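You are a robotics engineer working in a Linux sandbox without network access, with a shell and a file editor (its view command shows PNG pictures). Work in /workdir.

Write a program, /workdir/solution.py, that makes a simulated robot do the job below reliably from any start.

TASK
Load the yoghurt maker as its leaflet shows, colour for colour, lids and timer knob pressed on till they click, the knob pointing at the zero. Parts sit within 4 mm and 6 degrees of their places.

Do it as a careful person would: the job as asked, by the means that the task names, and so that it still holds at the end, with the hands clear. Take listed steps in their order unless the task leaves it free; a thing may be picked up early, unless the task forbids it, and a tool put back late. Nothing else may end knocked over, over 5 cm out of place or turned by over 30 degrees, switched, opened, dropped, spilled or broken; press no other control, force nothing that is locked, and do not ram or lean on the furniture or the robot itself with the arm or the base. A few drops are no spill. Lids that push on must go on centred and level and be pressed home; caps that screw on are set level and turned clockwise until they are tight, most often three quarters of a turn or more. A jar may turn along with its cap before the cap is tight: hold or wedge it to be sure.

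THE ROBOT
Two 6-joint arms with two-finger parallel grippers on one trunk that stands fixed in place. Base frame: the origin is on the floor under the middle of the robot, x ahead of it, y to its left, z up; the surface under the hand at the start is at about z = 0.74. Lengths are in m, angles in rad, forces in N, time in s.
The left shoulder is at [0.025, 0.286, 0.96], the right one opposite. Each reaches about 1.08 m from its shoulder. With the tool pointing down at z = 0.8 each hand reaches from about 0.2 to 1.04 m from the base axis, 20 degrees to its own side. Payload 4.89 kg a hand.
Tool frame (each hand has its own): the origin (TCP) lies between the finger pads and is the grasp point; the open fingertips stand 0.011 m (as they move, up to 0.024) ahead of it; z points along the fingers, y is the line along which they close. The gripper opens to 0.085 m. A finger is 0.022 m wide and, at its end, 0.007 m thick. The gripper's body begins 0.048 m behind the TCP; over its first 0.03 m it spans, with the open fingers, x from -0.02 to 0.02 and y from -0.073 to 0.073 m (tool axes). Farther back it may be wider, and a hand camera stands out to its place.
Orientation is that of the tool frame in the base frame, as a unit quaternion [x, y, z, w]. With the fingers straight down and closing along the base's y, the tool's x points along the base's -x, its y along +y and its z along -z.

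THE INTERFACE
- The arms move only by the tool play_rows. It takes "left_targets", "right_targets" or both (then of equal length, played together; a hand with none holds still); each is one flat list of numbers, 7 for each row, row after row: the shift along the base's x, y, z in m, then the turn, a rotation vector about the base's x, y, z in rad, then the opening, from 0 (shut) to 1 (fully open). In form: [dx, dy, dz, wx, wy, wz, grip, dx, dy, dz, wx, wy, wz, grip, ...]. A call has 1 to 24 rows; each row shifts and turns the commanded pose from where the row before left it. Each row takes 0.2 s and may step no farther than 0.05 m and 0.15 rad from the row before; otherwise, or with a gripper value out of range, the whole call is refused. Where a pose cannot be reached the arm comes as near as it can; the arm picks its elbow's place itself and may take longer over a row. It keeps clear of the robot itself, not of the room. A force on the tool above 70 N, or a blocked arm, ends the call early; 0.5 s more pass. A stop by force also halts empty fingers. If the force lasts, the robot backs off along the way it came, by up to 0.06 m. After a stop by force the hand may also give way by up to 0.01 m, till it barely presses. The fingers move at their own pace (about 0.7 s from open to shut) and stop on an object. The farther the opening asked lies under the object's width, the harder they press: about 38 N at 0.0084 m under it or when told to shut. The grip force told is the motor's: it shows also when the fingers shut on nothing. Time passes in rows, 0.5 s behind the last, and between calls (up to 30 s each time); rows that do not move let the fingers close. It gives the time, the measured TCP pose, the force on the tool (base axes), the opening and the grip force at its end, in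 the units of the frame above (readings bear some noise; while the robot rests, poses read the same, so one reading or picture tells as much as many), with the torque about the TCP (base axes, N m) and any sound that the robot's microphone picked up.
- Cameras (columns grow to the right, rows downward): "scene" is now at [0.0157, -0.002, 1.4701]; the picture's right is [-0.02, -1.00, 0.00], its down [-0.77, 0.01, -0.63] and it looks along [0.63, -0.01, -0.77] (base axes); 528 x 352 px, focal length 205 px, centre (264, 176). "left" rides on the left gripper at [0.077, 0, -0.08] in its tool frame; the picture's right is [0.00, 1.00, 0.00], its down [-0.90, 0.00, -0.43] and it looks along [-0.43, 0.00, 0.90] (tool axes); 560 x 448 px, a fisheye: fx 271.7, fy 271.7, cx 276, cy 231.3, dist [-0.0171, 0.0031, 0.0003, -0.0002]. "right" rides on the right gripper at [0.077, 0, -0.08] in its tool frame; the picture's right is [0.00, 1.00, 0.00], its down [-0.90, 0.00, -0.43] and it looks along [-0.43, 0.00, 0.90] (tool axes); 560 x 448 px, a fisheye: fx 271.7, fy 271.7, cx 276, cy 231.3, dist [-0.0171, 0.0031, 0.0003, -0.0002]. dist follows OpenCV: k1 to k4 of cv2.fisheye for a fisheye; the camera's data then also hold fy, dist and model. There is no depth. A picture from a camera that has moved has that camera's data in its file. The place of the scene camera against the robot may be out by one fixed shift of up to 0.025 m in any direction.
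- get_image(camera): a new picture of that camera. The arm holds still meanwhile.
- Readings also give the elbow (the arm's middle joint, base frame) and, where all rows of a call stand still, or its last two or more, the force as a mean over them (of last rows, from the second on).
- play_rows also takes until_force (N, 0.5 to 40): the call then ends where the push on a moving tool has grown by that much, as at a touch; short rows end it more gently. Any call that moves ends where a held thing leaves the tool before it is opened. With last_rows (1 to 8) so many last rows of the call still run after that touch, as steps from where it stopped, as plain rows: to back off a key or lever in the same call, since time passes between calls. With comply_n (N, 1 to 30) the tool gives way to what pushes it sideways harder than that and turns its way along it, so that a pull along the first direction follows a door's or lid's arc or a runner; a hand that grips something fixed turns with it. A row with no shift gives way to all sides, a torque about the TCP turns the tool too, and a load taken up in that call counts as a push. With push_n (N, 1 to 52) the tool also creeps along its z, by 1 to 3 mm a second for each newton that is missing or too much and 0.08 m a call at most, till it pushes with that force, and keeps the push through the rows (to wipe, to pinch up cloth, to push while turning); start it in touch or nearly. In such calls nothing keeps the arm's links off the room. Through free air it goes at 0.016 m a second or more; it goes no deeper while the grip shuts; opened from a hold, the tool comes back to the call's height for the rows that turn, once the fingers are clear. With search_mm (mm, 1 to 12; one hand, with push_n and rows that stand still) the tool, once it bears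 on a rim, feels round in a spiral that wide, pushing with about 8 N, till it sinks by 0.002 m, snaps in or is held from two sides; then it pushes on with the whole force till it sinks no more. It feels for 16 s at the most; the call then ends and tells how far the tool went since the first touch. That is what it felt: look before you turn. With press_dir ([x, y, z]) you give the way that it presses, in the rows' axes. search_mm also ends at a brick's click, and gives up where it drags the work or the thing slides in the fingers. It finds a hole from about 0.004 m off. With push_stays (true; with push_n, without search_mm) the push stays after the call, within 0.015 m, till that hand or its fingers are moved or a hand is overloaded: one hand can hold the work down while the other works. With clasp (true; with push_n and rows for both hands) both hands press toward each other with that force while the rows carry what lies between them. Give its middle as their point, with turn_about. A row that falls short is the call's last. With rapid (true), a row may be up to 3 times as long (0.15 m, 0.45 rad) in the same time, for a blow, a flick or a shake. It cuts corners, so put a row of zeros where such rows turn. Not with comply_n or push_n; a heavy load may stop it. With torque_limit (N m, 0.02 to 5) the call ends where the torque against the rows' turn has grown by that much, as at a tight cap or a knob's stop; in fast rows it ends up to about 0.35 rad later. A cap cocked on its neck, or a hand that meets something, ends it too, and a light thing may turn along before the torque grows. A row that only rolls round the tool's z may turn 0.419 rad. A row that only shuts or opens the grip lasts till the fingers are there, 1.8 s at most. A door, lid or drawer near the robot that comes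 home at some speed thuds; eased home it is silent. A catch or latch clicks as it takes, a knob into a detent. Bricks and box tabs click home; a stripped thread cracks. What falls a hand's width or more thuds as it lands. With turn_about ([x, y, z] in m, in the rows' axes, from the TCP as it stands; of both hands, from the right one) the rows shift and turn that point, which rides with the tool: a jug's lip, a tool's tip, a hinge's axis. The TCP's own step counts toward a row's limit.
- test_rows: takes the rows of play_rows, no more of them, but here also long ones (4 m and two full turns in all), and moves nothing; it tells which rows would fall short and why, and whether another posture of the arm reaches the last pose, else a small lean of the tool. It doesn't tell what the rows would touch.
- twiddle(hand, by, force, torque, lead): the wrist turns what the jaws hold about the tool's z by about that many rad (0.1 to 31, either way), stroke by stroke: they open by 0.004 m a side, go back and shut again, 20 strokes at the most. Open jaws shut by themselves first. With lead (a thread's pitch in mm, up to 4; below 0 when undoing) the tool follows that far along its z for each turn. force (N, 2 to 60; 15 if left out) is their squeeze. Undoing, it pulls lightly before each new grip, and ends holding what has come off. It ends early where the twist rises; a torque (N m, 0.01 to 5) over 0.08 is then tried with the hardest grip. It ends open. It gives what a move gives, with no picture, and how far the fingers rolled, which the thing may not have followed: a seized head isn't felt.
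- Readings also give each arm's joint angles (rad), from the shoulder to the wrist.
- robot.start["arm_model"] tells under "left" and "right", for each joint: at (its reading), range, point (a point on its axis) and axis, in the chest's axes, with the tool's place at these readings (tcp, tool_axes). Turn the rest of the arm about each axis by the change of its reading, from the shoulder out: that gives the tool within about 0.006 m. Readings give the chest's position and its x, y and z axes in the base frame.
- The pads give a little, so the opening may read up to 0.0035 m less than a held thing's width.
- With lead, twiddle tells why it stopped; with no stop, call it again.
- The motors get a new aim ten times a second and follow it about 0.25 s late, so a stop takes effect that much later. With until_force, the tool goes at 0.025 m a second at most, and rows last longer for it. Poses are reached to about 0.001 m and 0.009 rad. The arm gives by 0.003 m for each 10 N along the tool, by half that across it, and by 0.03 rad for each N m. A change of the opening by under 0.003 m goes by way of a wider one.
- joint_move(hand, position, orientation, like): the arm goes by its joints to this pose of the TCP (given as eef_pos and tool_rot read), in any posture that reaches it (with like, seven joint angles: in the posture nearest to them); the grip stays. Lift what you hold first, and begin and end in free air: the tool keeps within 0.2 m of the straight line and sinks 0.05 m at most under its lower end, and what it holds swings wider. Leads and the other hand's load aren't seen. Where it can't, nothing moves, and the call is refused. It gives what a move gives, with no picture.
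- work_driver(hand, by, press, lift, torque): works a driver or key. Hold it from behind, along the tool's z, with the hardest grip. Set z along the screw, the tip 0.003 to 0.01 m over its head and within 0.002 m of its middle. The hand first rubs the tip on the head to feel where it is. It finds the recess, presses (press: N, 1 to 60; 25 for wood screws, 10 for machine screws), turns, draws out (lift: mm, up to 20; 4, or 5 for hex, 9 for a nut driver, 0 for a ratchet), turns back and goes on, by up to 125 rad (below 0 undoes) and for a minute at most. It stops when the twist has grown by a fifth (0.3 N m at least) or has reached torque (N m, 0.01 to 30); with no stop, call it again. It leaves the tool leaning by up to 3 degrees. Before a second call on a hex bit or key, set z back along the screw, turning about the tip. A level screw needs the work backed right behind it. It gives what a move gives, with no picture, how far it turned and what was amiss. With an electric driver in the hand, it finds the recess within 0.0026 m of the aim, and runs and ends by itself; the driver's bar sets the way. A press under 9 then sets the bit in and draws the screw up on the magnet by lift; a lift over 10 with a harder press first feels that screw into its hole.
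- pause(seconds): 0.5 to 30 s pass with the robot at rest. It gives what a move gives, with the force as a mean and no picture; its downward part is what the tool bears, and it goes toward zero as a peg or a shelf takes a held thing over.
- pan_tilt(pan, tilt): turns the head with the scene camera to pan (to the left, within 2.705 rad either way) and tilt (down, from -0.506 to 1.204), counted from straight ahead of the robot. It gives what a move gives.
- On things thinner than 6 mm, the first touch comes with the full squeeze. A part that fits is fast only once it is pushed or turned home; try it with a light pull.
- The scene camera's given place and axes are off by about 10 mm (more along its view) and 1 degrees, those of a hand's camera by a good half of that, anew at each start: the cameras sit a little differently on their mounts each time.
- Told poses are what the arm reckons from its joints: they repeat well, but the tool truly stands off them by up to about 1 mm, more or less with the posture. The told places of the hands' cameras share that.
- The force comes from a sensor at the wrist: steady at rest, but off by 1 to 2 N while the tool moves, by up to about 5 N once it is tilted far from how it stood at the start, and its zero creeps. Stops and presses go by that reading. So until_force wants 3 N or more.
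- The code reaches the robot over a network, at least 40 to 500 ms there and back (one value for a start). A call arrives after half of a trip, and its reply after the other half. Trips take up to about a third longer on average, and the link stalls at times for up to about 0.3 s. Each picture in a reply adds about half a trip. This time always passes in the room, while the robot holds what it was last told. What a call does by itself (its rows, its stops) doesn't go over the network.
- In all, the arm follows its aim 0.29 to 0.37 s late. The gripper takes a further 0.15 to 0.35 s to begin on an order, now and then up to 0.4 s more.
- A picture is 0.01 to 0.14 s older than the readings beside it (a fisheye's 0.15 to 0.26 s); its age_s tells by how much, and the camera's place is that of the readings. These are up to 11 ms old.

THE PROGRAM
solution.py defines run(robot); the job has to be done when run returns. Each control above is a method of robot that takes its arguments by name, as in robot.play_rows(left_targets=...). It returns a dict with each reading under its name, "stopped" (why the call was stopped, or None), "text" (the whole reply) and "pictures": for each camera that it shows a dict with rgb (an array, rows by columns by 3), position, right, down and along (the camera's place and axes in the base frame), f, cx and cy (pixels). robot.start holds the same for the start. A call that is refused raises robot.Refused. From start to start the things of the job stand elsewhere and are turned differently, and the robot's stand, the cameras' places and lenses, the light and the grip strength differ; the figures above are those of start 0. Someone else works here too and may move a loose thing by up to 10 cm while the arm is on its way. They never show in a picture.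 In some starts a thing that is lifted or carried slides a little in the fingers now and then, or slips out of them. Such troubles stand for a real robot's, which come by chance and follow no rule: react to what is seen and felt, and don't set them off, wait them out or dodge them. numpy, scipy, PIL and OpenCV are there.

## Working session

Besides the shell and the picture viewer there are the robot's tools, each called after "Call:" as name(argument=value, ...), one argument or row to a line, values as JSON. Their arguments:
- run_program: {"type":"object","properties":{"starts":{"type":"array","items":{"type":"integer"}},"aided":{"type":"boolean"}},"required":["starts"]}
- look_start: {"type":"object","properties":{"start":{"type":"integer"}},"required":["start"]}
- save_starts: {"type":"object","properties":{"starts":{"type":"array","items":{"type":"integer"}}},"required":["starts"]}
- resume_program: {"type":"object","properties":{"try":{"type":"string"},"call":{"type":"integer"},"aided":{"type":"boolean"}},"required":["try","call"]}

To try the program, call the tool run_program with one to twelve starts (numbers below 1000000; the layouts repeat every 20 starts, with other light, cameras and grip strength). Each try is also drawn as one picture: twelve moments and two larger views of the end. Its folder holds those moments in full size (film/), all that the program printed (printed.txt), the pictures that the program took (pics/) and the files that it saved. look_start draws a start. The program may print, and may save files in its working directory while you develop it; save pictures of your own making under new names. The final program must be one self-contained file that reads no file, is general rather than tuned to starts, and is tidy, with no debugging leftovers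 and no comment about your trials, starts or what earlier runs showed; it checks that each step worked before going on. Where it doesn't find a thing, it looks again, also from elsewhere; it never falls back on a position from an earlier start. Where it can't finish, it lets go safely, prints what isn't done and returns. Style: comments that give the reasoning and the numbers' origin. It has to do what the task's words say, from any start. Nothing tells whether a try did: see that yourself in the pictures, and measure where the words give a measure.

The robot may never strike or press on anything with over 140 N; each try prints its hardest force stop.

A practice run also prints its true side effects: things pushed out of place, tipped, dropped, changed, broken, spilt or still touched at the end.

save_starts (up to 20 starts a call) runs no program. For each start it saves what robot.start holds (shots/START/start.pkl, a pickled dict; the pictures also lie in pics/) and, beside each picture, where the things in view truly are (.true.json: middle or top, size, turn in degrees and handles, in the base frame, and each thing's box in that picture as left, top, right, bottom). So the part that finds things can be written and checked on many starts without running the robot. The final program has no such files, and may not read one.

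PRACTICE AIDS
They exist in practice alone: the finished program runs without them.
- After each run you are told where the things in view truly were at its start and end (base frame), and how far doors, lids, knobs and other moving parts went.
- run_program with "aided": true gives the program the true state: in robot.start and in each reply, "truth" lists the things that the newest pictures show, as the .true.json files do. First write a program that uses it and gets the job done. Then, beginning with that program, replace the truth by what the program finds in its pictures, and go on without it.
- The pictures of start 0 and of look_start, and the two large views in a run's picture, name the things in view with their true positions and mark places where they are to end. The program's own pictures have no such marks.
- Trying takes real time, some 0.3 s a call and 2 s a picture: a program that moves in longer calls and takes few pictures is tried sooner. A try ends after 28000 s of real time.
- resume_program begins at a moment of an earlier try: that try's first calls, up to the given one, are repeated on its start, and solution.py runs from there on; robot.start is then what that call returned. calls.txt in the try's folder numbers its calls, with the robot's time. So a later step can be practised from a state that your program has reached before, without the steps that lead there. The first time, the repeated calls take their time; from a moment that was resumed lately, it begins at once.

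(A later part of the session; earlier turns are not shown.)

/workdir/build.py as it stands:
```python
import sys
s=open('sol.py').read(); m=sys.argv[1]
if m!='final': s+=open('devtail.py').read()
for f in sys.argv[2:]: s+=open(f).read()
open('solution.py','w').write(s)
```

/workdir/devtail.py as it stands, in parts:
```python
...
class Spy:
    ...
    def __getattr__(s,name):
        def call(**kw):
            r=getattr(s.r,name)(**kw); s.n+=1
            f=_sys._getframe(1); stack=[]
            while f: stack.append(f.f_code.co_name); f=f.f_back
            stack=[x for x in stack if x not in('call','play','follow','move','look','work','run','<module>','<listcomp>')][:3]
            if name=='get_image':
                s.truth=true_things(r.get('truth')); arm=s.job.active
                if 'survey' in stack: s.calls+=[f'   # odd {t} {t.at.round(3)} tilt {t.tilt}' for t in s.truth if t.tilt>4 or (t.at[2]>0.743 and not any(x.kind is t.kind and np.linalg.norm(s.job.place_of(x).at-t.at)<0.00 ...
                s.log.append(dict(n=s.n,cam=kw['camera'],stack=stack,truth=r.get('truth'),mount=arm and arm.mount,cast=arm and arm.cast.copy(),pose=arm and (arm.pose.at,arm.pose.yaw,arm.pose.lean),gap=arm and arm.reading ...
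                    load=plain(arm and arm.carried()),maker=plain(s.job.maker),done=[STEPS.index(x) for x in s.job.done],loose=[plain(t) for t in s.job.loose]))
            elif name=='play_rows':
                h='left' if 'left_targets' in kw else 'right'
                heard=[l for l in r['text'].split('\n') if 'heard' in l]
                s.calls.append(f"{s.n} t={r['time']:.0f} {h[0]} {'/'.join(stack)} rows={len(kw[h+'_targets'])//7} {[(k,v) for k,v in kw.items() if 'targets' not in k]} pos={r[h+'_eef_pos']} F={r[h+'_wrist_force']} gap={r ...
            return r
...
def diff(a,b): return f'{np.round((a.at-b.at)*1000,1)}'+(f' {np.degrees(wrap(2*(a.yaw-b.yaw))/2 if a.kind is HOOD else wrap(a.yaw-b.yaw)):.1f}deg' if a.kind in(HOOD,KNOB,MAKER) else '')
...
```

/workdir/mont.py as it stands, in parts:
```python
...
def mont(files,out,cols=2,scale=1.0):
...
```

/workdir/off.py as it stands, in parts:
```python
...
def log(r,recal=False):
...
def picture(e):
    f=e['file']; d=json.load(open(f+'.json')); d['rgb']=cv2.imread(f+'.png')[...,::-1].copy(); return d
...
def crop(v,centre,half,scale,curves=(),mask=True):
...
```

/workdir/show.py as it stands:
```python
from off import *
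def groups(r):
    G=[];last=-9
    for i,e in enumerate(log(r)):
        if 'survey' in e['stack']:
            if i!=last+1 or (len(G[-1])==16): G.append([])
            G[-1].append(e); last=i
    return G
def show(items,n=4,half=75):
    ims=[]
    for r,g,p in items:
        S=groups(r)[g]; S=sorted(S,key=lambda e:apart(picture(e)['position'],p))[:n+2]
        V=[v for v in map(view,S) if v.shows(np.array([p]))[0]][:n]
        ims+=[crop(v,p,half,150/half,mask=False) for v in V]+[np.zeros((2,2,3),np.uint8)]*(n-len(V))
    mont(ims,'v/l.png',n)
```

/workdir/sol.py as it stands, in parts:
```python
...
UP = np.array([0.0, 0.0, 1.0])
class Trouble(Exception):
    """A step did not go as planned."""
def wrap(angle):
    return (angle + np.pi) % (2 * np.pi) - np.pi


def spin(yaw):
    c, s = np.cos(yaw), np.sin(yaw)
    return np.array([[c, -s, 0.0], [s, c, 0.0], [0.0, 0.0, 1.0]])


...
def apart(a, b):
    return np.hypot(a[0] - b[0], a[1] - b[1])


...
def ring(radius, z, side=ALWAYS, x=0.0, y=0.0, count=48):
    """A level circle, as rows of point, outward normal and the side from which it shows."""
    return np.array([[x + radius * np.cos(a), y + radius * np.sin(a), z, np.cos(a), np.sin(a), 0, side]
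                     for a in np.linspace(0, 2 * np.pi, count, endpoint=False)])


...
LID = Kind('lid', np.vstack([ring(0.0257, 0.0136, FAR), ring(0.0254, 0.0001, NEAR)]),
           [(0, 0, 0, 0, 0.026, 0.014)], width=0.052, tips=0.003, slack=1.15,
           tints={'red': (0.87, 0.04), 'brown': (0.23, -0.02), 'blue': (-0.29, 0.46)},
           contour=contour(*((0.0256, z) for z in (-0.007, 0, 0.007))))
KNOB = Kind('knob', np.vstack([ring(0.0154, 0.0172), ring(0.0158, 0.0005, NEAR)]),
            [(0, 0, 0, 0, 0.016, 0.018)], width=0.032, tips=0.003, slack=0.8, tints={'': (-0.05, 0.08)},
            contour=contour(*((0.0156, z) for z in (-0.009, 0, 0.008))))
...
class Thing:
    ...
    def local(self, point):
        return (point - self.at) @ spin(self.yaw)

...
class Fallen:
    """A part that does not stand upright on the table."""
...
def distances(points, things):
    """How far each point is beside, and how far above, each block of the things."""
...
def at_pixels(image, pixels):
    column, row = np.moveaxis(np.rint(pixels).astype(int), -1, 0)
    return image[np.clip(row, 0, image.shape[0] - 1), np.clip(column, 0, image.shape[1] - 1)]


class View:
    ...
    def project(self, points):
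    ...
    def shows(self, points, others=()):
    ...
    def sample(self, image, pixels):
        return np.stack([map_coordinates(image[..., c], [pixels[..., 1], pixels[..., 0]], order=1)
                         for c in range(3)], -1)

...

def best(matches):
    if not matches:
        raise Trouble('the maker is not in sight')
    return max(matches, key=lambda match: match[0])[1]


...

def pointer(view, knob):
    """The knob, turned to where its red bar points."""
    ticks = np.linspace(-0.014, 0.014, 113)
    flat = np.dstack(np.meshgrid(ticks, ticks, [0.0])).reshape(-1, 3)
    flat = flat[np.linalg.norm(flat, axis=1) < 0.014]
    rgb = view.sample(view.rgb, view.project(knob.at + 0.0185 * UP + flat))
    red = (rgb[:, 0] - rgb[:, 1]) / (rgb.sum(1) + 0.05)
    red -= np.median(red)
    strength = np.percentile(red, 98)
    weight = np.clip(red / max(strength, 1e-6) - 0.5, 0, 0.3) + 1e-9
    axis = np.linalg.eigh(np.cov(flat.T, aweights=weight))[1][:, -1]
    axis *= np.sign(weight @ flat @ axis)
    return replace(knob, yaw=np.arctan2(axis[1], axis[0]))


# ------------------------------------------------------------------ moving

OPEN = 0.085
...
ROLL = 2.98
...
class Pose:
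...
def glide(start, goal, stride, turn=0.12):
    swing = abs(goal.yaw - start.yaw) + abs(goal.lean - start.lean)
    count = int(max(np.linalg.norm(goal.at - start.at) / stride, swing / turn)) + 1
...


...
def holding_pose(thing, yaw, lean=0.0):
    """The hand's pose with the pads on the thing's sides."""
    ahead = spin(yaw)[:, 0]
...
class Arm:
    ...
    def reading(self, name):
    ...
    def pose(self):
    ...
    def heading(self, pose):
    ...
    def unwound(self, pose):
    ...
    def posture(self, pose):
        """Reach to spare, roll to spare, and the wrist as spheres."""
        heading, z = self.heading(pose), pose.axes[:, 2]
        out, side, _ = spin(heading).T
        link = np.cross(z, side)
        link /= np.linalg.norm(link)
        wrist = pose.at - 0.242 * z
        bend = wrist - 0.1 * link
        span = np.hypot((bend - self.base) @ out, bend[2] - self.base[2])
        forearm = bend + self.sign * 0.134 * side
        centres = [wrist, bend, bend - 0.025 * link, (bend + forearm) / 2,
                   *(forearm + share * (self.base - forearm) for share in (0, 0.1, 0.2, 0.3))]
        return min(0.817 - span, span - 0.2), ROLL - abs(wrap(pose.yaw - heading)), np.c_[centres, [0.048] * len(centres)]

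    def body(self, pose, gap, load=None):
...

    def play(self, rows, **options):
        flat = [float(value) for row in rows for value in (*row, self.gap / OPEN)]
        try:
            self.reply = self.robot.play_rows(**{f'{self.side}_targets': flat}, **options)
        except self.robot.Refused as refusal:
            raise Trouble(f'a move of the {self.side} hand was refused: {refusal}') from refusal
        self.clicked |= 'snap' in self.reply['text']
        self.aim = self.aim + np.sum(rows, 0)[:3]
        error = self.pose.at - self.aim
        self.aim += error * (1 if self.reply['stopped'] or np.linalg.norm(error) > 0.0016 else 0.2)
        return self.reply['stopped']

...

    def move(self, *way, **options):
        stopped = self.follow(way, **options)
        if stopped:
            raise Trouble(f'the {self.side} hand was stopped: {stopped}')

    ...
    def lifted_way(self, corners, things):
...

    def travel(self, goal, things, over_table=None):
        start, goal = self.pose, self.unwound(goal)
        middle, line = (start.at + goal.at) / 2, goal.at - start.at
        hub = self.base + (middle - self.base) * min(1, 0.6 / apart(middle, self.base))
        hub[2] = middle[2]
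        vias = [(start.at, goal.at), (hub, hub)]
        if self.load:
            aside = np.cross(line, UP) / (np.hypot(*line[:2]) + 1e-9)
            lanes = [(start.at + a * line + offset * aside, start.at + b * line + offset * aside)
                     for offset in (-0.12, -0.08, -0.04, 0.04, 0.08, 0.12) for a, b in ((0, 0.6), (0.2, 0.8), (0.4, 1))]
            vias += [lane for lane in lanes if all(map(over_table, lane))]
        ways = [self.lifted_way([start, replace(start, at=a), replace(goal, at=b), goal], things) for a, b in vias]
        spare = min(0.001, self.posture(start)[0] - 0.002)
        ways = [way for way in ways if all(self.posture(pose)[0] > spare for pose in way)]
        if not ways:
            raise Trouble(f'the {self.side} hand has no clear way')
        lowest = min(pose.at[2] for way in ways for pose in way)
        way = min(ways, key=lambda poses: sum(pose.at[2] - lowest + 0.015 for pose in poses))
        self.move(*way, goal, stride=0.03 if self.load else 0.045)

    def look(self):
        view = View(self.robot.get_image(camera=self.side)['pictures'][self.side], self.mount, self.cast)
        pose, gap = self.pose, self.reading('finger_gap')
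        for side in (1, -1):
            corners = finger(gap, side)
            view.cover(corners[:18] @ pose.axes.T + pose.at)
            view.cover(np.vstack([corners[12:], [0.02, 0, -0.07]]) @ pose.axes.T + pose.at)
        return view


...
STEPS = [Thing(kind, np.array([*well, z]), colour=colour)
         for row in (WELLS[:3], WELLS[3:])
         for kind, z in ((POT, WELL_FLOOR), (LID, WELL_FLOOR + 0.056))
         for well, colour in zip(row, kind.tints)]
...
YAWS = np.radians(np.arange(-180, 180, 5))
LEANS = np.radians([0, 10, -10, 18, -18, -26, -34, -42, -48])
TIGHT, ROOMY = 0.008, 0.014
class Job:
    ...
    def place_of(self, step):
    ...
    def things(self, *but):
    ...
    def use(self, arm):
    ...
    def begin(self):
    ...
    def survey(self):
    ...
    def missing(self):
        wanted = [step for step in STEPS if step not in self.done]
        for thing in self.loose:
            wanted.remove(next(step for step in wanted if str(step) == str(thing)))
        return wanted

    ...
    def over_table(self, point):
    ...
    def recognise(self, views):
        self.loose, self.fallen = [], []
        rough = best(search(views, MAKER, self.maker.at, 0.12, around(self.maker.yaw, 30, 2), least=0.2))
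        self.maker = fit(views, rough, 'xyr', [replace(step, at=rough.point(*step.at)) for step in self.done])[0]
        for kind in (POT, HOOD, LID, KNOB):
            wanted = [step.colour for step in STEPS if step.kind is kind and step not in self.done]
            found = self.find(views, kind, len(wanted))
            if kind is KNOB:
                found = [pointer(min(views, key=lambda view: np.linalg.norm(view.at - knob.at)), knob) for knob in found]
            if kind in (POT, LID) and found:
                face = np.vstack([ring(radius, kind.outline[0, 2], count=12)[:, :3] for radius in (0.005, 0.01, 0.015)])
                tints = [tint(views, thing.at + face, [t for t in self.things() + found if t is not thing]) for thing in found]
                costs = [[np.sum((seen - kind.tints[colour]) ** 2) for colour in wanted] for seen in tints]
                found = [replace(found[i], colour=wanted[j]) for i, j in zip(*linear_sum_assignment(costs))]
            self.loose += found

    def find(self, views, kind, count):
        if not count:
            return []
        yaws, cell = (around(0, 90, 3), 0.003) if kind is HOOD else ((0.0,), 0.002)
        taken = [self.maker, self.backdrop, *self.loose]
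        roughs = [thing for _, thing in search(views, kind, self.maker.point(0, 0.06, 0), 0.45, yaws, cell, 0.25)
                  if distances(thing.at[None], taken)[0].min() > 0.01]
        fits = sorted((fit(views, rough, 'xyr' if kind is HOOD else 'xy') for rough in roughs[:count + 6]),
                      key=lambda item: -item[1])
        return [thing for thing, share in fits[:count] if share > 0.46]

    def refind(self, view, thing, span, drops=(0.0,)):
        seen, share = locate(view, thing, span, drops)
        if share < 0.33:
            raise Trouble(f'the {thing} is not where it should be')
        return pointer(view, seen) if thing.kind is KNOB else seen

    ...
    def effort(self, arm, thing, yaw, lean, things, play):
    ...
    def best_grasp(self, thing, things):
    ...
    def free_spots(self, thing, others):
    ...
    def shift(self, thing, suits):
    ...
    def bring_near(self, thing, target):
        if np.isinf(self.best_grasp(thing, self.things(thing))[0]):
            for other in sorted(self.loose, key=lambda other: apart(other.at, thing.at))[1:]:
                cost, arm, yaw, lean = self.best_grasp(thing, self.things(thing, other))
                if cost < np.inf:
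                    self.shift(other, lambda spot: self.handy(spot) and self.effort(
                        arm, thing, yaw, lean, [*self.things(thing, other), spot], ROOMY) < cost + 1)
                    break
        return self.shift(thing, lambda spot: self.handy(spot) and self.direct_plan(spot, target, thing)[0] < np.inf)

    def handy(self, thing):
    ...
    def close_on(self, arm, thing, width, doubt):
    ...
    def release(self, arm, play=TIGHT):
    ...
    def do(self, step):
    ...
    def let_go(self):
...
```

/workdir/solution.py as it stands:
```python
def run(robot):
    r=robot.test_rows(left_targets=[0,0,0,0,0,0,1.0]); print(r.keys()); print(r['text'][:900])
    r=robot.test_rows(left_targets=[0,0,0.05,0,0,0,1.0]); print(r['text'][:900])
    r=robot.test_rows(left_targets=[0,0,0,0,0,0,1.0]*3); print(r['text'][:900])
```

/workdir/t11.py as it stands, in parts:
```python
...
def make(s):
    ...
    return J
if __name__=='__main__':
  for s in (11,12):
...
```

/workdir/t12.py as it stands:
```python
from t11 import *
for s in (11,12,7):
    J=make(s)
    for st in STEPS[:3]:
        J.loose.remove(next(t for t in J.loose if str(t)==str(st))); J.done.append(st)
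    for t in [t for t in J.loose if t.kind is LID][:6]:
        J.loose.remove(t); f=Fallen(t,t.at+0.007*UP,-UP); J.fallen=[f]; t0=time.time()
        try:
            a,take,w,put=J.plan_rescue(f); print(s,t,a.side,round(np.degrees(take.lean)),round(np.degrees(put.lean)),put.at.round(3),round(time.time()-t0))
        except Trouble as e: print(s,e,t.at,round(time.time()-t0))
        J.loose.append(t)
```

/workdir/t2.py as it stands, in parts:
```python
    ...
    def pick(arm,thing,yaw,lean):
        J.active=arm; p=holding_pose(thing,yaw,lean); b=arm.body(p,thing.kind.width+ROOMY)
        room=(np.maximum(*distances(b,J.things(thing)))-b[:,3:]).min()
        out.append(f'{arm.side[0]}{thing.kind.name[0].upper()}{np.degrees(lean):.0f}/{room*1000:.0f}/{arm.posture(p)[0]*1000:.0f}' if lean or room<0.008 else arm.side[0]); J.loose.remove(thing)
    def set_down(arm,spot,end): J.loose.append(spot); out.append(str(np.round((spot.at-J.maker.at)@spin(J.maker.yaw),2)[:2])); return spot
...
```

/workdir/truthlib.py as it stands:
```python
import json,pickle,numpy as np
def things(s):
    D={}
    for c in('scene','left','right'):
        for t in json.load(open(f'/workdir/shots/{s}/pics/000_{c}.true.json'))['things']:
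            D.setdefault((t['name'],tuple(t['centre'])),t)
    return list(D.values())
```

Call:
resume_program(
  try="019_start34",
  call=104,
)

```text
start 34: the program ran to its end; ended at 314 s after 3 calls; force stops 0; side effects: none; picture: runs/022_start34/film.png
truly, at the start (base frame, m): pink yoghurt pot middle [0.304, 0.13, 0.773], turned -126.0 degrees; brown yoghurt pot middle [0.362, 0.062, 0.773], turned 48.0 degrees; white yoghurt pot middle [0.472, 0.261, 0.773], turned -66.0 degrees; pink yoghurt pot middle [0.622, 0.243, 0.773], turned 153.0 degrees; brown yoghurt pot middle [0.546, 0.343, 0.773], turned 147.0 degrees; white yoghurt pot middle [0.441, 0.132, 0.773], turned -32.0 degrees; clear hood middle [0.77, 0.155, 0.79], turned 134.0 degrees; red pot lid middle [0.827, -0.076, 0.747], turned -99.0 degrees; brown pot lid middle [0.9, -0.175, 0.747], turned -154.0 degrees; blue pot lid middle [0.673, -0.287, 0.747], turned 24.0 degrees; red pot lid middle [0.731, -0.113, 0.747], turned -39.0 degrees; brown pot lid middle [0.744, -0.216, 0.747], turned 144.0 degrees; blue pot lid middle [0.918, 0.062, 0.747], turned 156.0 degrees; timer knob middle [0.875, -0.01, 0.749], turned -161.0 degrees; yoghurt maker middle [0.6, 0.006, 0.761], turned -45.0 degrees; yoghurt maker leaflet middle [0.915, 0.322, 0.873], turned -45.0 degrees
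truly, at the end (base frame, m): pink yoghurt pot middle [0.304, 0.13, 0.773], turned -126.0 degrees; brown yoghurt pot middle [0.362, 0.062, 0.773], turned 48.0 degrees; white yoghurt pot middle [0.472, 0.261, 0.773], turned -66.0 degrees; pink yoghurt pot middle [0.622, 0.243, 0.773], turned 153.0 degrees; brown yoghurt pot middle [0.546, 0.343, 0.773], turned 147.0 degrees; white yoghurt pot middle [0.441, 0.132, 0.773], turned -32.0 degrees; clear hood middle [0.77, 0.155, 0.79], turned 134.0 degrees; red pot lid middle [0.827, -0.076, 0.747], turned -99.0 degrees; brown pot lid middle [0.9, -0.175, 0.747], turned -154.0 degrees; blue pot lid middle [0.673, -0.287, 0.747], turned 24.0 degrees; red pot lid middle [0.747, -0.132, 0.747], turned -75.0 degrees; brown pot lid middle [0.683, -0.225, 0.747], turned -102.0 degrees; blue pot lid middle [0.918, 0.062, 0.747], turned 156.0 degrees; timer knob middle [0.875, -0.01, 0.749], turned -161.0 degrees; yoghurt maker middle [0.6, 0.006, 0.761], turned -45.0 degrees; pizza box lid flap middle [0.925, -0.266, 0.741], turned to 0.0 degrees (shut 90.0, open 0.0)
truly, parts that move: pizza box lid flap turns from 90 (shut) to 0 (open) degrees: 0 at the start, 0 to 0 on the way, 0 at the end
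dict_keys(['stopped', 'text', 'every row is in reach', 'pictures'])
every row is in reach
every row is in reach
every row is in reach
```

```bash
cd /workdir && python3 - <<'E'
s=open('sol.py').read()
def rep(a,b,n=1):
    global s
    assert s.count(a)==n,(a,s.count(a)); s=s.replace(a,b)
rep('''        return min(0.817 - span, span - 0.2), ROLL''','''        fold = self.sign * z @ side
        reach = min(0.817 - span, span - 0.2, 0.2 * (0.58 - fold), 0.2 * (0.88 + fold))
        return reach, ROLL''')
i=s.index('    def play(self, rows'); j=s.index('    def move(self, *way')
s=s[:i]+'''    def rows(self, poses):
        """The shifts and turns that lead through the poses."""
        places = [self.aim, *(pose.at for pose in poses)]
        axes = Rotation.from_matrix([Rotation.from_quat(self.reading('tool_rot')).as_matrix(), *(p.axes for p in poses)])
        return np.c_[np.diff(places, axis=0), (axes[1:] * axes[:-1].inv()).as_rotvec()]

    def send(self, control, rows, **options):
        flat = [float(value) for row in rows for value in (*row, self.gap / OPEN)]
        try:
            return control(**{f'{self.side}_targets': flat}, **options)
        except self.robot.Refused as refusal:
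            raise Trouble(f'a move of the {self.side} hand was refused: {refusal}') from refusal

    def passes(self, way):
        """Whether the robot finds the way in reach and clear of its own body."""
        rows = self.rows(way[::-(len(way) // 24 + 1)][::-1])
        return 'every row is in reach' in self.send(self.robot.test_rows, rows)['text']

    def play(self, rows, **options):
        self.reply = self.send(self.robot.play_rows, rows, **options)
        self.clicked |= 'snap' in self.reply['text']
        self.aim = self.aim + np.sum(rows, 0)[:3]
        stopped, error = self.reply['stopped'], self.pose.at - self.aim
        self.aim += error * (1 if stopped or np.linalg.norm(error) > 0.0016 else 0.2)
        if np.linalg.norm(error) > 0.015 and not stopped and 'push_n' not in options:
            raise Trouble(f'the {self.side} hand fell short')
        return stopped

    def follow(self, way, stride=0.04, **options):
        corners = [self.pose, *map(self.unwound, way)]
        rows = []
        for row in self.rows([pose for a, b in zip(corners, corners[1:]) for pose in glide(a, b, stride)]):
            parts = int(np.linalg.norm(row[3:]) / 0.149) + 1
            rows += [row / parts] * parts
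        rows.append(np.zeros(6))
        for first in range(0, len(rows), 24):
            if self.play(rows[first:first + 24], **options):
                return self.reply['stopped']

'''+s[j:]
i=s.index('    def travel(self'); j=s.index('    def look(self)')
s=s[:i]+'''    def travel(self, goal, things, over_table=None):
        start, goal = self.pose, self.unwound(goal)
        middle, line = (start.at + goal.at) / 2, goal.at - start.at
        hub = self.base + (middle - self.base) * min(1, 0.6 / apart(middle, self.base))
        hub[2], lean = middle[2], np.clip(0, *sorted([start.lean, goal.lean]))
        vias = [(), (Pose(hub, start.yaw, lean), Pose(hub, goal.yaw, lean))]
        if self.load:
            aside = np.cross(line, UP) / (np.hypot(*line[:2]) + 1e-9)
            lanes = [(start.at + a * line + offset * aside, start.at + b * line + offset * aside)
                     for offset in (-0.12, -0.08, -0.04, 0.04, 0.08, 0.12) for a, b in ((0, 0.6), (0.2, 0.8), (0.4, 1))]
            vias += [(replace(start, at=a), replace(goal, at=b)) for a, b in lanes if over_table(a) and over_table(b)]
        ways = [self.lifted_way([start, *via, goal], things) + [goal] for via in vias]
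        spare = min(0.001, self.posture(start)[0] - 0.002)
        lowest = min(pose.at[2] for way in ways for pose in way)
        for way in sorted(ways, key=lambda poses: sum(pose.at[2] - lowest + 0.015 for pose in poses)):
            if all(self.posture(pose)[0] > spare for pose in way) and self.passes(way):
                return self.move(*way, stride=0.03 if self.load else 0.045)
        raise Trouble(f'the {self.side} hand has no clear way')

'''+s[j:]
open('sol.py','w').write(s)
s=open('devtail.py').read()
rep('''            elif name=='play_rows':''','''            elif name=='test_rows':
                if 'every row' not in r['text']: s.calls.append('   # TEST FAIL '+'/'.join(stack)+' '+r['text'][:200]); print('test:',r['text'][:110])
            elif name=='play_rows':''')
rep("""{r[h+'_grasp_force']} {r['stopped'] or ''}""","""{r[h+'_grasp_force']} q={np.round(r[h+'_joint angles'],1)[[0,3,4,5,6]]} {r['stopped'] or ''}""")
rep("('call','play',","('call','send','play',")
open('devtail.py','w').write(s)
E
python3 build.py log; python3 t12.py; python3 t2.py
```

```text
11 the fingers cannot get at the fallen red lid [0.901 0.044 0.74 ] 1
11 the fingers cannot get at the fallen brown lid [ 0.927 -0.157  0.74 ] 1
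11 blue lid right 45 -70 [ 0.792 -0.183  0.784] 1
11 red lid right 45 -70 [ 0.872 -0.241  0.784] 1
11 brown lid right 45 -70 [ 0.829 -0.199  0.784] 1
11 the fingers cannot get at the fallen blue lid [ 1.05  -0.105  0.74 ] 1
12 red lid right 45 -70 [ 0.811 -0.199  0.784] 1
12 brown lid right 45 -70 [ 0.783 -0.313  0.784] 1
12 blue lid right 45 -70 [ 0.642 -0.284  0.784] 1
12 red lid right 45 -70 [ 0.769 -0.327  0.784] 1
12 brown lid right 45 -70 [ 0.717 -0.239  0.784] 1
12 blue lid right 45 -70 [ 0.863 -0.23   0.784] 1
7 the fingers cannot get at the fallen red lid [ 0.949 -0.05   0.74 ] 1
7 the fingers cannot get at the fallen brown lid [ 0.905 -0.208  0.74 ] 1
7 blue lid right 45 -70 [ 0.764 -0.226  0.784] 1
7 red lid right 45 -70 [ 0.863 -0.296  0.784] 1
7 brown lid right 45 -70 [ 0.812 -0.181  0.784] 1
7 blue lid right 45 -70 [ 0.793 -0.197  0.784] 1
0 15 r r r r r r r r r r r r rK-42/27/24 [0.19 0.12] r r 4.7
1 15 r r r r r r l l l r rL10/79/61 [0.28 0.02] r rL-42/105/23 [0.28 0.02] r lK-10/12/53 [0.18 0.04] l l 7.8
2 15 r r r r r r r l l rL10/30/52 [ 0.29 -0.02] r r rL10/104/35 [0.27 0.06] r r r 5.9
3 15 r r r r r r r r r r r r rK18/14/35 [0.2  0.09] r l 5.0
4 15 r r r r r r l l l r r rL-26/12/49 [0.2  0.08] r rK-34/89/30 [0.24 0.06] r l 5.7
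5 15 r r r r r r r r r r r r r r 3.5
6 15 r r r r r r r r l r r rL18/30/49 [0.28 0.09] r rK18/62/32 [0.18 0.19] l l 6.2
7 15 r r r r r r r r l rL18/10/38 [ 0.22 -0.03] r r rL-26/58/28 [0.2  0.01] r the hood cannot be shifted 6.4
8 15 r r r r r r r r l r r rL18/60/58 [0.26 0.1 ] r lK-10/8/36 [0.18 0.14] r r 5.9
9 15 r r r r r r r r r r r rL-26/20/29 [0.21 0.05] r rK-48/5/28 [0.19 0.05] r l 5.7
10 15 r r r r r r l l l l l lL18/16/48 [0.2  0.08] l l l 4.9
11 15 r r r r r r r r l lL-10/9/40 [0.2  0.03] r rL10/87/64 [ 0.28 -0.01] r rL-42/53/25 [ 0.28 -0.01] r rK-34/27/24 [0.2  0.03] r l 8.2
12 15 r r r r r r r r r r r r rK-26/24/32 [0.15 0.15] r r 4.8
13 15 r r r r r r r r r r r rL10/29/42 [0.25 0.11] r r r 4.5
14 15 r r r r r r r l l l r lL-10/9/38 [0.19 0.08] l lK10/12/41 [0.19 0.1 ] l l 6.0
15 15 r r r r r r r r r r r r rK10/48/36 [0.2  0.13] r l 4.9
16 15 r r r r r r r r l rL18/40/41 [ 0.3  -0.03] r r rL-48/47/20 [0.24 0.01] r rK-42/16/30 [0.18 0.03] r l 7.3
17 15 r r r r r r r r r r r r rK-26/16/32 [0.18 0.14] r l 4.7
18 15 r r r r r r r l l l l l l l 3.7
19 15 r r r r r r r l l r r rL-34/14/29 [0.19 0.07] r rK-26/25/36 [0.19 0.07] r l 5.8
```

```bash
cd /workdir && grep -A62 '===== 12' runs/016_start27/trace.txt | grep -v refind | cut -c1-130 | head -48; python3 - <<'E'
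from t11 import *
for e in log('16.27'):
    if e['pose'] and abs(e['pose'][2])>0.1:
        J=make(7); a=J.left if e['cam']=='left' else J.right; p=Pose(*e['pose']); print(e['n'],e['cam'],p.at.round(3),round(np.degrees(p.lean)),'fold',round(a.sign*p.axes[:,2]@spin(a.heading(p))[:,1],2),round(a.posture(p)[0],3))
E
```

```text
   # ===== 12 knob
292 t=715 r travel/use/pick rows=24 [] pos=[0.4786, -0.3906, 1.0454] F=[0.1, 0.6, 0.2] gap=0.06 0.0  
293 t=718 r travel/use/pick rows=11 [] pos=[0.3797, -0.5009, 1.1012] F=[-0.3, 0.4, -0.3] gap=0.06 0.1  
294 t=720 l grip/pick/shift rows=1 [] pos=[0.3816, 0.4988, 1.1004] F=[1.0, 0.0, 0.5] gap=0.0304 0.1  
295 t=725 l travel/pick/shift rows=24 [] pos=[0.7163, 0.2479, 0.9641] F=[-0.1, 0.4, -0.8] gap=0.0304 0.1  
296 t=728 l travel/pick/shift rows=12 [] pos=[0.8526, 0.1453, 0.9086] F=[0.6, -0.3, 0.5] gap=0.0304 0.1  
298 t=730 l pick/shift/bring_near rows=2 [] pos=[0.8526, 0.1454, 0.9086] F=[0.4, -0.4, -0.1] gap=0.0304 0.0  
299 t=734 l pick/shift/bring_near rows=8 [('until_force', 6)] pos=[0.8526, 0.1462, 0.8483] F=[0.6, -0.5, -0.5] gap=0.0304 0.0  
301 t=736 l grip/close_on/pick rows=1 [] pos=[0.8526, 0.1461, 0.8486] F=[0.3, 0.2, -0.6] gap=0.0159 37.9  
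302 t=738 l pick/shift/bring_near rows=3 [] pos=[0.8527, 0.1464, 0.863] F=[0.9, 0.4, -3.3] gap=0.0159 37.7  
303 t=742 l travel/set_down/shift rows=18 [] pos=[0.6876, 0.2881, 0.8701] F=[1.0, 0.7, -2.6] gap=0.0159 38.0  
304 t=745 l set_down/shift/bring_near rows=11 [('until_force', 4)] pos=[0.6878, 0.2881, 0.8486] F=[1.2, -0.2, -1.7] gap=0.0159 37.
305 t=747 l grip/release/set_down rows=1 [] pos=[0.6879, 0.2881, 0.8487] F=[1.0, 0.3, 0.2] gap=0.0235 0.1  
306 t=748 l release/set_down/shift rows=4 [] pos=[0.6877, 0.2882, 0.8991] F=[0.9, 0.1, -0.8] gap=0.0235 0.1  
307 t=751 l grip/pick/shift rows=1 [] pos=[0.6877, 0.2883, 0.8989] F=[0.9, 0.2, -0.1] gap=0.0464 0.1  
308 t=757 l travel/pick/shift rows=24 [] pos=[0.9054, 0.1327, 0.8923] F=[-0.3, -2.3, -0.6] gap=0.0464 0.0  
309 t=761 l travel/pick/shift rows=16 [] pos=[1.0341, 0.0396, 0.8886] F=[3.0, 1.5, 0.8] gap=0.0464 0.0  
311 t=763 l pick/shift/bring_near rows=2 [] pos=[1.0348, 0.0406, 0.8876] F=[2.4, 1.5, 1.4] gap=0.0464 0.1  
312 t=769 l pick/shift/bring_near rows=13 [('until_force', 6)] pos=[1.0361, 0.0406, 0.7666] F=[2.8, 1.3, 1.1] gap=0.0464 0.1  
314 t=771 l grip/close_on/pick rows=1 [] pos=[1.0361, 0.0405, 0.7668] F=[3.3, 1.6, 1.7] gap=0.0313 37.7  
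315 t=772 l pick/shift/bring_near rows=3 [] pos=[1.0361, 0.0404, 0.7811] F=[2.7, 1.6, 1.0] gap=0.0313 37.7  
316 t=777 l travel/set_down/shift rows=19 [] pos=[0.8586, 0.1296, 0.7885] F=[0.7, -3.9, 0.0] gap=0.0313 37.8  
317 t=780 l set_down/shift/bring_near rows=11 [('until_force', 4)] pos=[0.8592, 0.13, 0.7668] F=[0.2, -3.8, -0.1] gap=0.0313 38.0 
318 t=782 l grip/release/set_down rows=1 [] pos=[0.8591, 0.1299, 0.7668] F=[0.4, -3.7, -0.5] gap=0.0397 0.1  
319 t=784 l release/set_down/shift rows=8 [] pos=[0.8588, 0.1294, 0.89] F=[0.2, -3.9, -1.5] gap=0.0397 0.1  
320 t=786 l grip/pick/do rows=1 [] pos=[0.8588, 0.1294, 0.8899] F=[0.8, -3.2, -0.5] gap=0.0464 0.2  
321 t=792 l travel/pick/do rows=24 [] pos=[0.6219, 0.2115, 0.8896] F=[-0.3, -3.7, -1.1] gap=0.0464 0.0  
322 t=797 l travel/pick/do rows=24 [] pos=[0.7308, 0.1687, 0.8901] F=[0.9, 0.9, 0.2] gap=0.0464 0.0  
323 t=800 l travel/pick/do rows=9 [] pos=[0.8568, 0.1191, 0.8901] F=[1.1, 0.1, -0.2] gap=0.0464 0.1  
325 t=802 l pick/do/do rows=2 [] pos=[0.8569, 0.1183, 0.8904] F=[1.0, 1.1, 0.0] gap=0.0464 0.0  
326 t=808 l pick/do/do rows=14 [('until_force', 6)] pos=[0.8577, 0.1183, 0.7666] F=[0.1, 0.2, -0.2] gap=0.0464 0.0  
328 t=810 l grip/close_on/pick rows=1 [] pos=[0.8578, 0.1183, 0.7668] F=[0.2, 0.2, -0.3] gap=0.0319 37.6  
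329 t=811 l pick/do/do rows=3 [] pos=[0.8575, 0.1181, 0.7818] F=[0.0, 0.2, -1.3] gap=0.0319 37.9  
330 t=817 l travel/insert/do rows=24 [] pos=[0.6859, -0.1301, 0.8536] F=[0.7, -0.4, -0.5] gap=0.0319 37.9  
331 t=819 l travel/insert/do rows=2 [] pos=[0.6856, -0.1301, 0.8702] F=[0.4, 0.3, -1.0] gap=0.0319 37.9  
   # maker change [-0.1 -0.   0. ] -0.2deg est-true [0.4 0.3 0. ] -0.0deg
333 t=820 l insert/do/do rows=2 [] pos=[0.6856, -0.1301, 0.8702] F=[0.4, 0.6, -0.7] gap=0.0319 37.6  
334 t=824 l insert/do/do rows=7 [('until_force', 6)] pos=[0.6853, -0.1292, 0.8129] F=[0.5, 0.3, -0.3] gap=0.0319 37.7  
335 t=826 l insert/do/do rows=9 [('until_force', 5)] pos=[0.685, -0.1293, 0.8069] F=[0.4, 0.6, 0.1] gap=0.0319 37.8 stopped in row
336 t=828 l insert/do/do rows=5 [('push_n', 10)] pos=[0.6842, -0.1289, 0.7972] F=[-7.1, 3.2, 11.4] gap=0.0319 38.1  ['heard: snap'
337 t=830 l grip/release/insert rows=1 [] pos=[0.6842, -0.1289, 0.7972] F=[0.7, 0.1, -0.4] gap=0.04 0.0  
338 t=832 l release/insert/do rows=6 [] pos=[0.6855, -0.129, 0.8843] F=[0.9, 0.2, -0.1] gap=0.04 0.1  
   # ===== 13 hood
339 t=834 l grip/pick/do rows=1 [] pos=[0.6853, -0.1289, 0.885] F=[0.7, -0.2, 0.0] gap=0.0299 0.1  
340 t=839 l travel/pick/do rows=24 [] pos=[0.6872, 0.2867, 0.9087] F=[0.8, 0.0, -0.2] gap=0.0299 0.0  
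341 t=840 l travel/pick/do rows=2 [] pos=[0.6872, 0.2866, 0.9086] F=[0.7, 0.0, -0.1] gap=0.0299 0.0  
343 t=842 l pick/do/do rows=2 [] pos=[0.6871, 0.2864, 0.9087] F=[1.0, 0.1, 0.1] gap=0.0299 0.0  
344 t=846 l pick/do/do rows=8 [('until_force', 6)] pos=[0.6869, 0.2866, 0.8483] F=[1.1, 0.0, 0.4] gap=0.0299 0.1  
220 right [ 0.946 -0.053  0.892] 18 fold -0.03 0.026
223 right [ 0.946 -0.052  0.767] 18 fold -0.03 0.038
265 right [ 1.003 -0.106  0.89 ] -26 fold -0.2 0.018
268 right [ 1.004 -0.106  0.767] -26 fold -0.2 0.025
310 left [1.034 0.04  0.889] -42 fold -0.27 0.014
313 left [1.036 0.041 0.767] -42 fold -0.28 0.01
```

```bash
cd /workdir && cat > t14.py <<'E'
from t11 import *
J=make(7)
for st in STEPS[:12]:
    J.loose.remove(next(t for t in J.loose if str(t)==str(st))); J.done.append(st)
knob=[t for t in J.loose if t.kind is KNOB][0]; hood=[t for t in J.loose if t.kind is HOOD][0]
print(knob.at,J.best_grasp(knob,J.things(knob))[0])
for act in J.arms:
  J.active=act
  c,a,y,l=J.best_grasp(knob,J.things(knob,hood)); print(c,a.side,np.degrees([y,l]))
  c2,a2,y2,l2=J.best_grasp(hood,J.things(hood)); print(c2,a2.side,np.degrees([y2,l2]))
  sp=J.free_spots(hood,J.things(hood)); print(len(sp))
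  for s in sp[::6]:
    print(J.maker.local(s.at).round(2),round(J.effort(a2,s,y2,l2,J.things(hood),TIGHT),1),J.handy(s),round(J.effort(a,knob,y,l,[*J.things(knob,hood),s],ROOMY),1))
E
python3 t14.py
```

```text
[1.045 0.034 0.74 ] inf
2.5220632230106204 left [155. -48.]
0.07355178699811855 left [-52.   0.]
42
[-0.02  0.21  0.  ] 0.1 True inf
[-0.1   0.21  0.  ] 0.1 True inf
[-0.14  0.21  0.  ] 0.1 True inf
[0.28 0.05 0.  ] inf False 2.5
[ 0.28 -0.05  0.  ] inf True 2.5
[0.26 0.11 0.  ] inf False inf
[ 0.26 -0.01  0.  ] inf False 2.5
2.82206322301062 left [155. -48.]
0.37355178699811853 left [-52.   0.]
42
[-0.02  0.21  0.  ] 0.4 True inf
[-0.1   0.21  0.  ] 0.4 True inf
[-0.14  0.21  0.  ] 0.4 True inf
[0.28 0.05 0.  ] inf False 2.8
[ 0.28 -0.05  0.  ] inf True 2.8
[0.26 0.11 0.  ] inf False inf
[ 0.26 -0.01  0.  ] inf False 2.8
```

```bash
cd /workdir && python3 - <<'E'
s=open('sol.py').read()
def rep(a,b,n=1):
    global s
    assert s.count(a)==n,(a,s.count(a)); s=s.replace(a,b)
rep('''                cost, arm, yaw, lean = self.best_grasp(thing, self.things(thing, other))
                if cost < np.inf:
                    self.shift(other, lambda spot: self.handy(spot) and self.effort(
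                        arm, thing, yaw, lean, [*self.things(thing, other), spot], ROOMY) < cost + 1)
                    break
''','''                rest = self.things(thing, other)
                if self.best_grasp(thing, rest)[0] < np.inf:
                    self.shift(other, lambda spot: self.handy(spot) and self.best_grasp(thing, [*rest, spot])[0] < 6)
                    break
''')
rep("-34, -42, -48])","-34, -42, -48, -54])")
open('sol.py','w').write(s)
E
cat > t15.py <<'E'
from t11 import *
from multiprocessing import Pool
def one(a):
    s,seed=a; J=make(s); rng=np.random.default_rng(seed*100+s); out=[]
    J.loose=[replace(t,at=t.at+[*rng.normal(size=2)*0.001,0],yaw=t.yaw+rng.normal()*0.01) for t in J.loose]
    def pick(arm,thing,yaw,lean):
        J.active=arm; p=holding_pose(thing,yaw,lean); b=arm.body(p,thing.kind.width+ROOMY)
        room=(np.maximum(*distances(b,J.things(thing)))-b[:,3:]).min()
        if lean or room<0.008: out.append(f'{arm.side[0]}{thing.kind.name[0].upper()}{np.degrees(lean):.0f}/{room*1000:.0f}/{arm.posture(p)[0]*1000:.0f}')
        J.loose.remove(thing)
    def set_down(arm,spot,end): J.loose.append(spot); return spot
    J.pick=pick; J.set_down=set_down; J.insert=lambda arm,step,end,lean:J.done.append(step)
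    t0=time.time(); ok=True
    try:
        for st in STEPS: J.do(st)
    except Trouble as e: out.append(str(e)); ok=False
    return ok,f'{s} {seed} {" ".join(out)} {time.time()-t0:.0f}s'
if __name__=='__main__':
    cv2.setNumThreads(1)
    for ok,t in Pool(2).imap(one,[(s,k) for s in range(20) for k in range(6 if s in(7,9,16,11) else 2)]):
        if not ok or t.split()[0] in('7','9','16'): print(ok,t)
E
OMP_NUM_THREADS=1 python3 t15.py
```

```text
True 7 0 rL18/10/39 rL-26/58/27 lK-42/4/10 9s
True 7 1 rL18/12/38 rL-26/58/26 lK-42/4/10 9s
True 7 2 rL18/11/38 rL-26/58/27 lK-42/4/9 9s
True 7 3 rL18/10/37 rL-26/58/29 lK-42/4/11 9s
True 7 4 rL-18/14/30 rL-26/58/27 lK-42/4/11 10s
True 7 5 rL18/12/39 rL-26/58/27 lK-42/4/10 9s
True 9 0 rL-26/20/29 rK-48/6/28 6s
True 9 1 rL-26/20/30 rK-54/7/14 6s
True 9 2 rL-26/17/30 rK-48/6/28 6s
True 9 3 rL-26/17/30 rK-48/6/28 6s
True 9 4 rL-26/20/28 rK-48/6/28 6s
True 9 5 rL-26/20/29 rK-48/4/28 6s
True 16 0 rL18/40/41 rL-48/47/20 rK-42/17/29 7s
True 16 1 rL18/41/41 rL-48/48/20 rK-42/14/30 7s
True 16 2 rL18/40/41 rL-48/46/22 rK-42/17/31 7s
True 16 3 rL18/40/41 rL-54/49/22 rK-42/15/30 7s
True 16 4 rL18/41/40 rL-48/48/20 rK-42/14/31 7s
True 16 5 rL18/40/41 rL-48/48/21 rK-42/17/29 7s
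```

```bash
cd /workdir && cat > t16.py <<'E'
from show import *
L=sum(groups('19.33'),[]); G=[L[i:i+8] for i in range(0,len(L),8)]
L2=sum(groups('19.34'),[]); G2=[L2[i:i+8] for i in range(0,len(L2),8)]
ims=[]
for S,p in ((G[2],[0.484,0.178,0.75]),(G[2],[0.761,-0.217,0.75]),(G2[1],[0.747,-0.132,0.75])):
    S=sorted(S,key=lambda e:apart(picture(e)['position'],p))[:4]
    ims+=[crop(v,p,40,3.5,mask=False) for v in map(view,S)]
mont(ims,'v/l.png',4)
E
python3 t16.py
```

```text
(no output)
```

View /workdir/v/l.png

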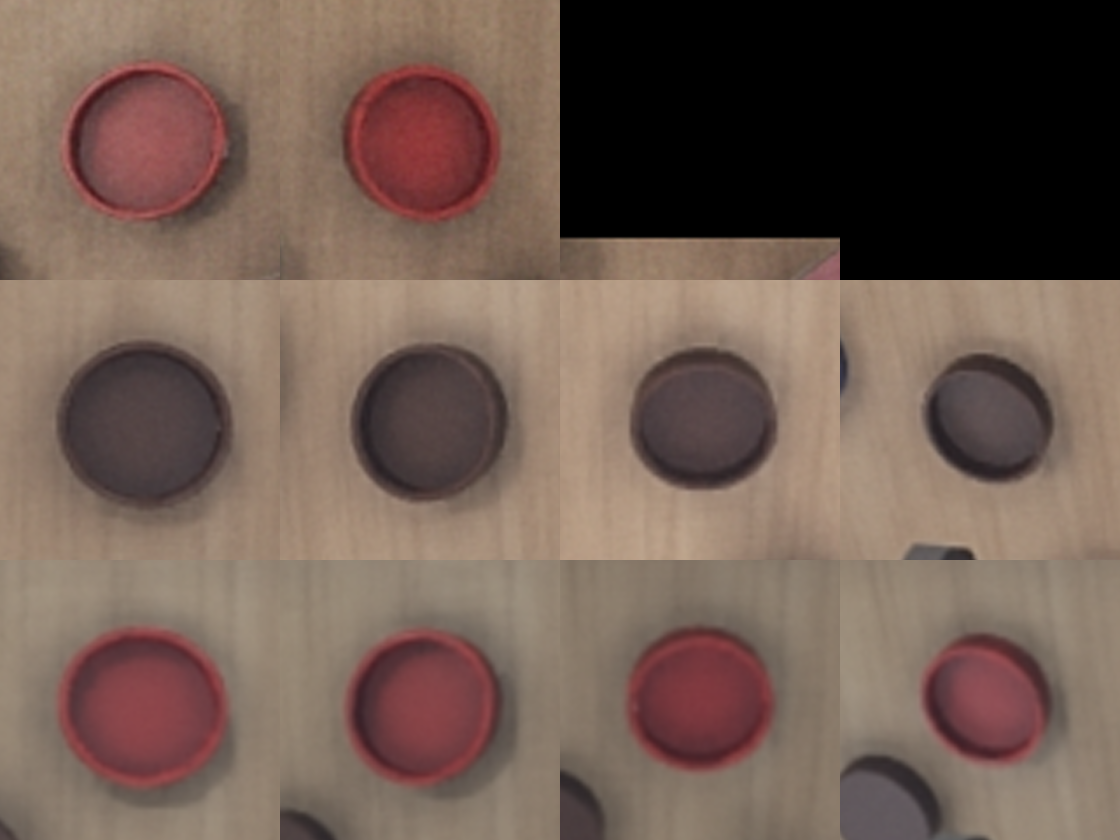

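```bash
cd /workdir && cat > ev7.py <<'E'
from show import *
from multiprocessing import Pool
def shade(views,lid,others):
    out=[]
    for view in views:
        rim,middle=(lid.at+ring(r,LID.height)[:,:3] for r in (0.020,0.007))
        if view.shows(rim,others).all():
            a,b=(np.median(at_pixels(view.rgb,view.project(p)).sum(1)) for p in (rim,middle)); out.append((np.linalg.norm(view.at-lid.at),a/b))
    return [r for _,r in sorted(out)[:3]]
def bar(view,knob):
    ticks = np.linspace(-0.014, 0.014, 113)
    flat = np.dstack(np.meshgrid(ticks, ticks, [0.0])).reshape(-1, 3)
    flat = flat[np.linalg.norm(flat, axis=1) < 0.014]
    rgb = view.sample(view.rgb, view.project(knob.at + 0.0185 * UP + flat))
    red = (rgb[:, 0] - rgb[:, 1]) / (rgb.sum(1) + 0.05)
    red -= np.median(red)
    return np.percentile(red, 98),np.percentile(red, 80)
def one(r):
    cv2.setNumThreads(1)
    L=sum(groups(r),[]); G=[L[i:i+8] for i in range(0,len(L),8)]; res=[];kn=[]
    for S in (G if r.startswith('19') else G[:1]):
        V=[view(e) for e in S]; T=[]
        for v in V:
            for t in v.truth:
                if not any(o.kind is t.kind and apart(o.at,t.at)<0.01 for o in T): T.append(t)
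        for t in T:
            if t.kind is LID:
                f=fit(V,t)[0]; s=shade(V,f,[o for o in T if o is not t]); res.append((t.tilt,t.colour,np.median(s) if s else np.nan,len(s)))
            if t.kind is KNOB: f=fit(V,t)[0]; kn.append(bar(min(V,key=lambda v:np.linalg.norm(v.at-f.at)),f))
    return res,kn
if __name__=='__main__':
    runs=[f'{int(d.split("/")[-1][:3])}.{d.split("start")[-1]}' for d in sorted(glob.glob('runs/01[3-9]*'))]
    R=Pool(2).map(one,runs); res=sum([a for a,b in R],[]); kn=np.array(sum([b for a,b in R],[]))
    up=np.array([x[2] for x in res if x[0]<5]); print(len(up),np.isnan(up).sum(),np.nanpercentile(up,[0,1,5,50,95,100]).round(3)); print([(x[1],round(float(x[2]),3),x[3]) for x in res if x[0]>100])
    print(np.sort(kn[:,0]).round(3)); print(kn[:,1].max())
E
python3 ev7.py
```

```text
170 0 [0.987 0.989 0.993 0.999 1.004 1.01 ]
[('red', 0.795, 2), ('red', 0.796, 2), ('brown', 0.839, 3), ('red', 0.807, 3)]
[0.063 0.09  0.093 0.094 0.098 0.107 0.109 0.11  0.113 0.113 0.113 0.114
 0.114 0.117 0.118 0.12  0.121 0.121 0.122 0.122 0.125 0.127 0.13  0.133
 0.133 0.137 0.139 0.139 0.141]
0.018145194
```

```bash
cd /workdir && python3 - <<'E'
s=open('sol.py').read()
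def rep(a,b,n=1):
    global s
    assert s.count(a)==n,(a,s.count(a)); s=s.replace(a,b)
i=s.index('def pointer('); j=s.index('# ------------------------------------------------------------------ moving')
s=s[:i]+'''def red_bar(view, knob):
    """The direction of the red bar on the knob's face, and how much redder than the face it is."""
    face = np.mgrid[-0.014:0.014:113j, -0.014:0.014:113j, :1].reshape(3, -1).T
    face = face[np.linalg.norm(face, axis=1) < 0.014]
    rgb = view.sample(view.rgb, view.project(knob.at + 0.0185 * UP + face))
    red = (rgb[:, 0] - rgb[:, 1]) / (rgb.sum(1) + 0.05)
    red -= np.median(red)
    strength = np.percentile(red, 98)
    weight = np.clip(red / max(strength, 1e-6) - 0.5, 0, 0.3) + 1e-9
    axis = np.linalg.eigh(np.cov(face.T, aweights=weight))[1][:, -1]
    axis *= np.sign(weight @ face @ axis)
    return np.arctan2(axis[1], axis[0]), strength


def overturned(views, thing, others):
    """Whether a lid shows its hollow, or the knob its bare underside."""
    if thing.kind not in (LID, KNOB):
        return False
    rim, middle = (thing.at + ring(share * thing.kind.width / 2, thing.kind.height)[:, :3] for share in (0.77, 0.27))
    views = [view for view in nearest_first(views, thing) if view.shows(rim, others).all()][:3]
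    if not views:
        return False
    if thing.kind is KNOB:
        return max(red_bar(view, thing)[1] for view in views) < 0.05
    shades = [np.divide(*(np.median(at_pixels(view.rgb, view.project(points)).sum(1)) for points in (rim, middle)))
              for view in views]
    return np.median(shades) < 0.93


'''+s[j:]
rep('''def best(matches):''','''def nearest_first(views, thing):
    return sorted(views, key=lambda view: np.linalg.norm(view.at - thing.at))


def best(matches):''')
rep('''[pointer(min(views, key=lambda view: np.linalg.norm(view.at - knob.at)), knob) for knob in found]''','''[replace(knob, yaw=red_bar(nearest_first(views, knob)[0], knob)[0]) for knob in found]''')
rep('''pointer(view, seen) if thing.kind is KNOB''','''replace(seen, yaw=red_bar(view, seen)[0]) if thing.kind is KNOB''')
rep('''            self.loose += found
''','''            for thing in found:
                if overturned(views, thing, self.things()):
                    self.fallen.append(Fallen(thing, thing.at + kind.height / 2 * UP, -UP))
                else:
                    self.loose.append(thing)
''')
rep('''        for thing in self.loose:
            wanted.remove''','''        for thing in self.loose + [fallen.part for fallen in self.fallen]:
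            wanted.remove''')
rep('''taken = [self.maker, self.backdrop, *self.loose]''','''taken = self.things()''')
open('sol.py','w').write(s)
E
cat > knobt.py <<'E'

def setup(job):
    def work():
        job.begin(); job.survey()
        off=np.radians({0:8,1:20,2:50}[SEQ[round(job.maker.at[1],2)>0.03 and 2 or round(job.maker.at[1],2)>-0.04 and 1 or 0]])
        step=replace(STEPS[12],yaw=STEPS[12].yaw+off); STEPS[12]=step; print('offset',np.degrees(off))
        try: job.do(step)
        except Trouble as e: print(e); job.let_go(); return
        arm=job.active; target=job.place_of(step); target=replace(target,yaw=target.yaw-off)
        for k in range(2):
            v=arm.look(); seen=job.refind(v,target,0.004); err=wrap(target.yaw-seen.yaw); print('err',np.degrees(err).round(1),[(np.degrees(t.yaw-np.pi).round(),t.at) for t in v.truth if t.kind is KNOB] if hasattr(v,'truth') else [(np.degrees(t.yaw-np.pi).round(),t.at) for t in job.robot.truth if t.kind is KNOB])
            if k: break
            p=holding_pose(seen,arm.pose.yaw); arm.move(p,stride=0.01,until_force=6); job.close_on(arm,seen,KNOB.width,0.003)
            print(arm.follow([replace(p,yaw=p.yaw+err*t) for t in (0.25,0.5,0.75,1)],torque_limit=0.3),arm.reading('wrist_torque'),arm.reply['text'][-150:]); job.release(arm)
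        job.use(None)
    job.work=work
SEQ=[0,1,2]
E
python3 build.py log knobt.py
```

```text
(no output)
```

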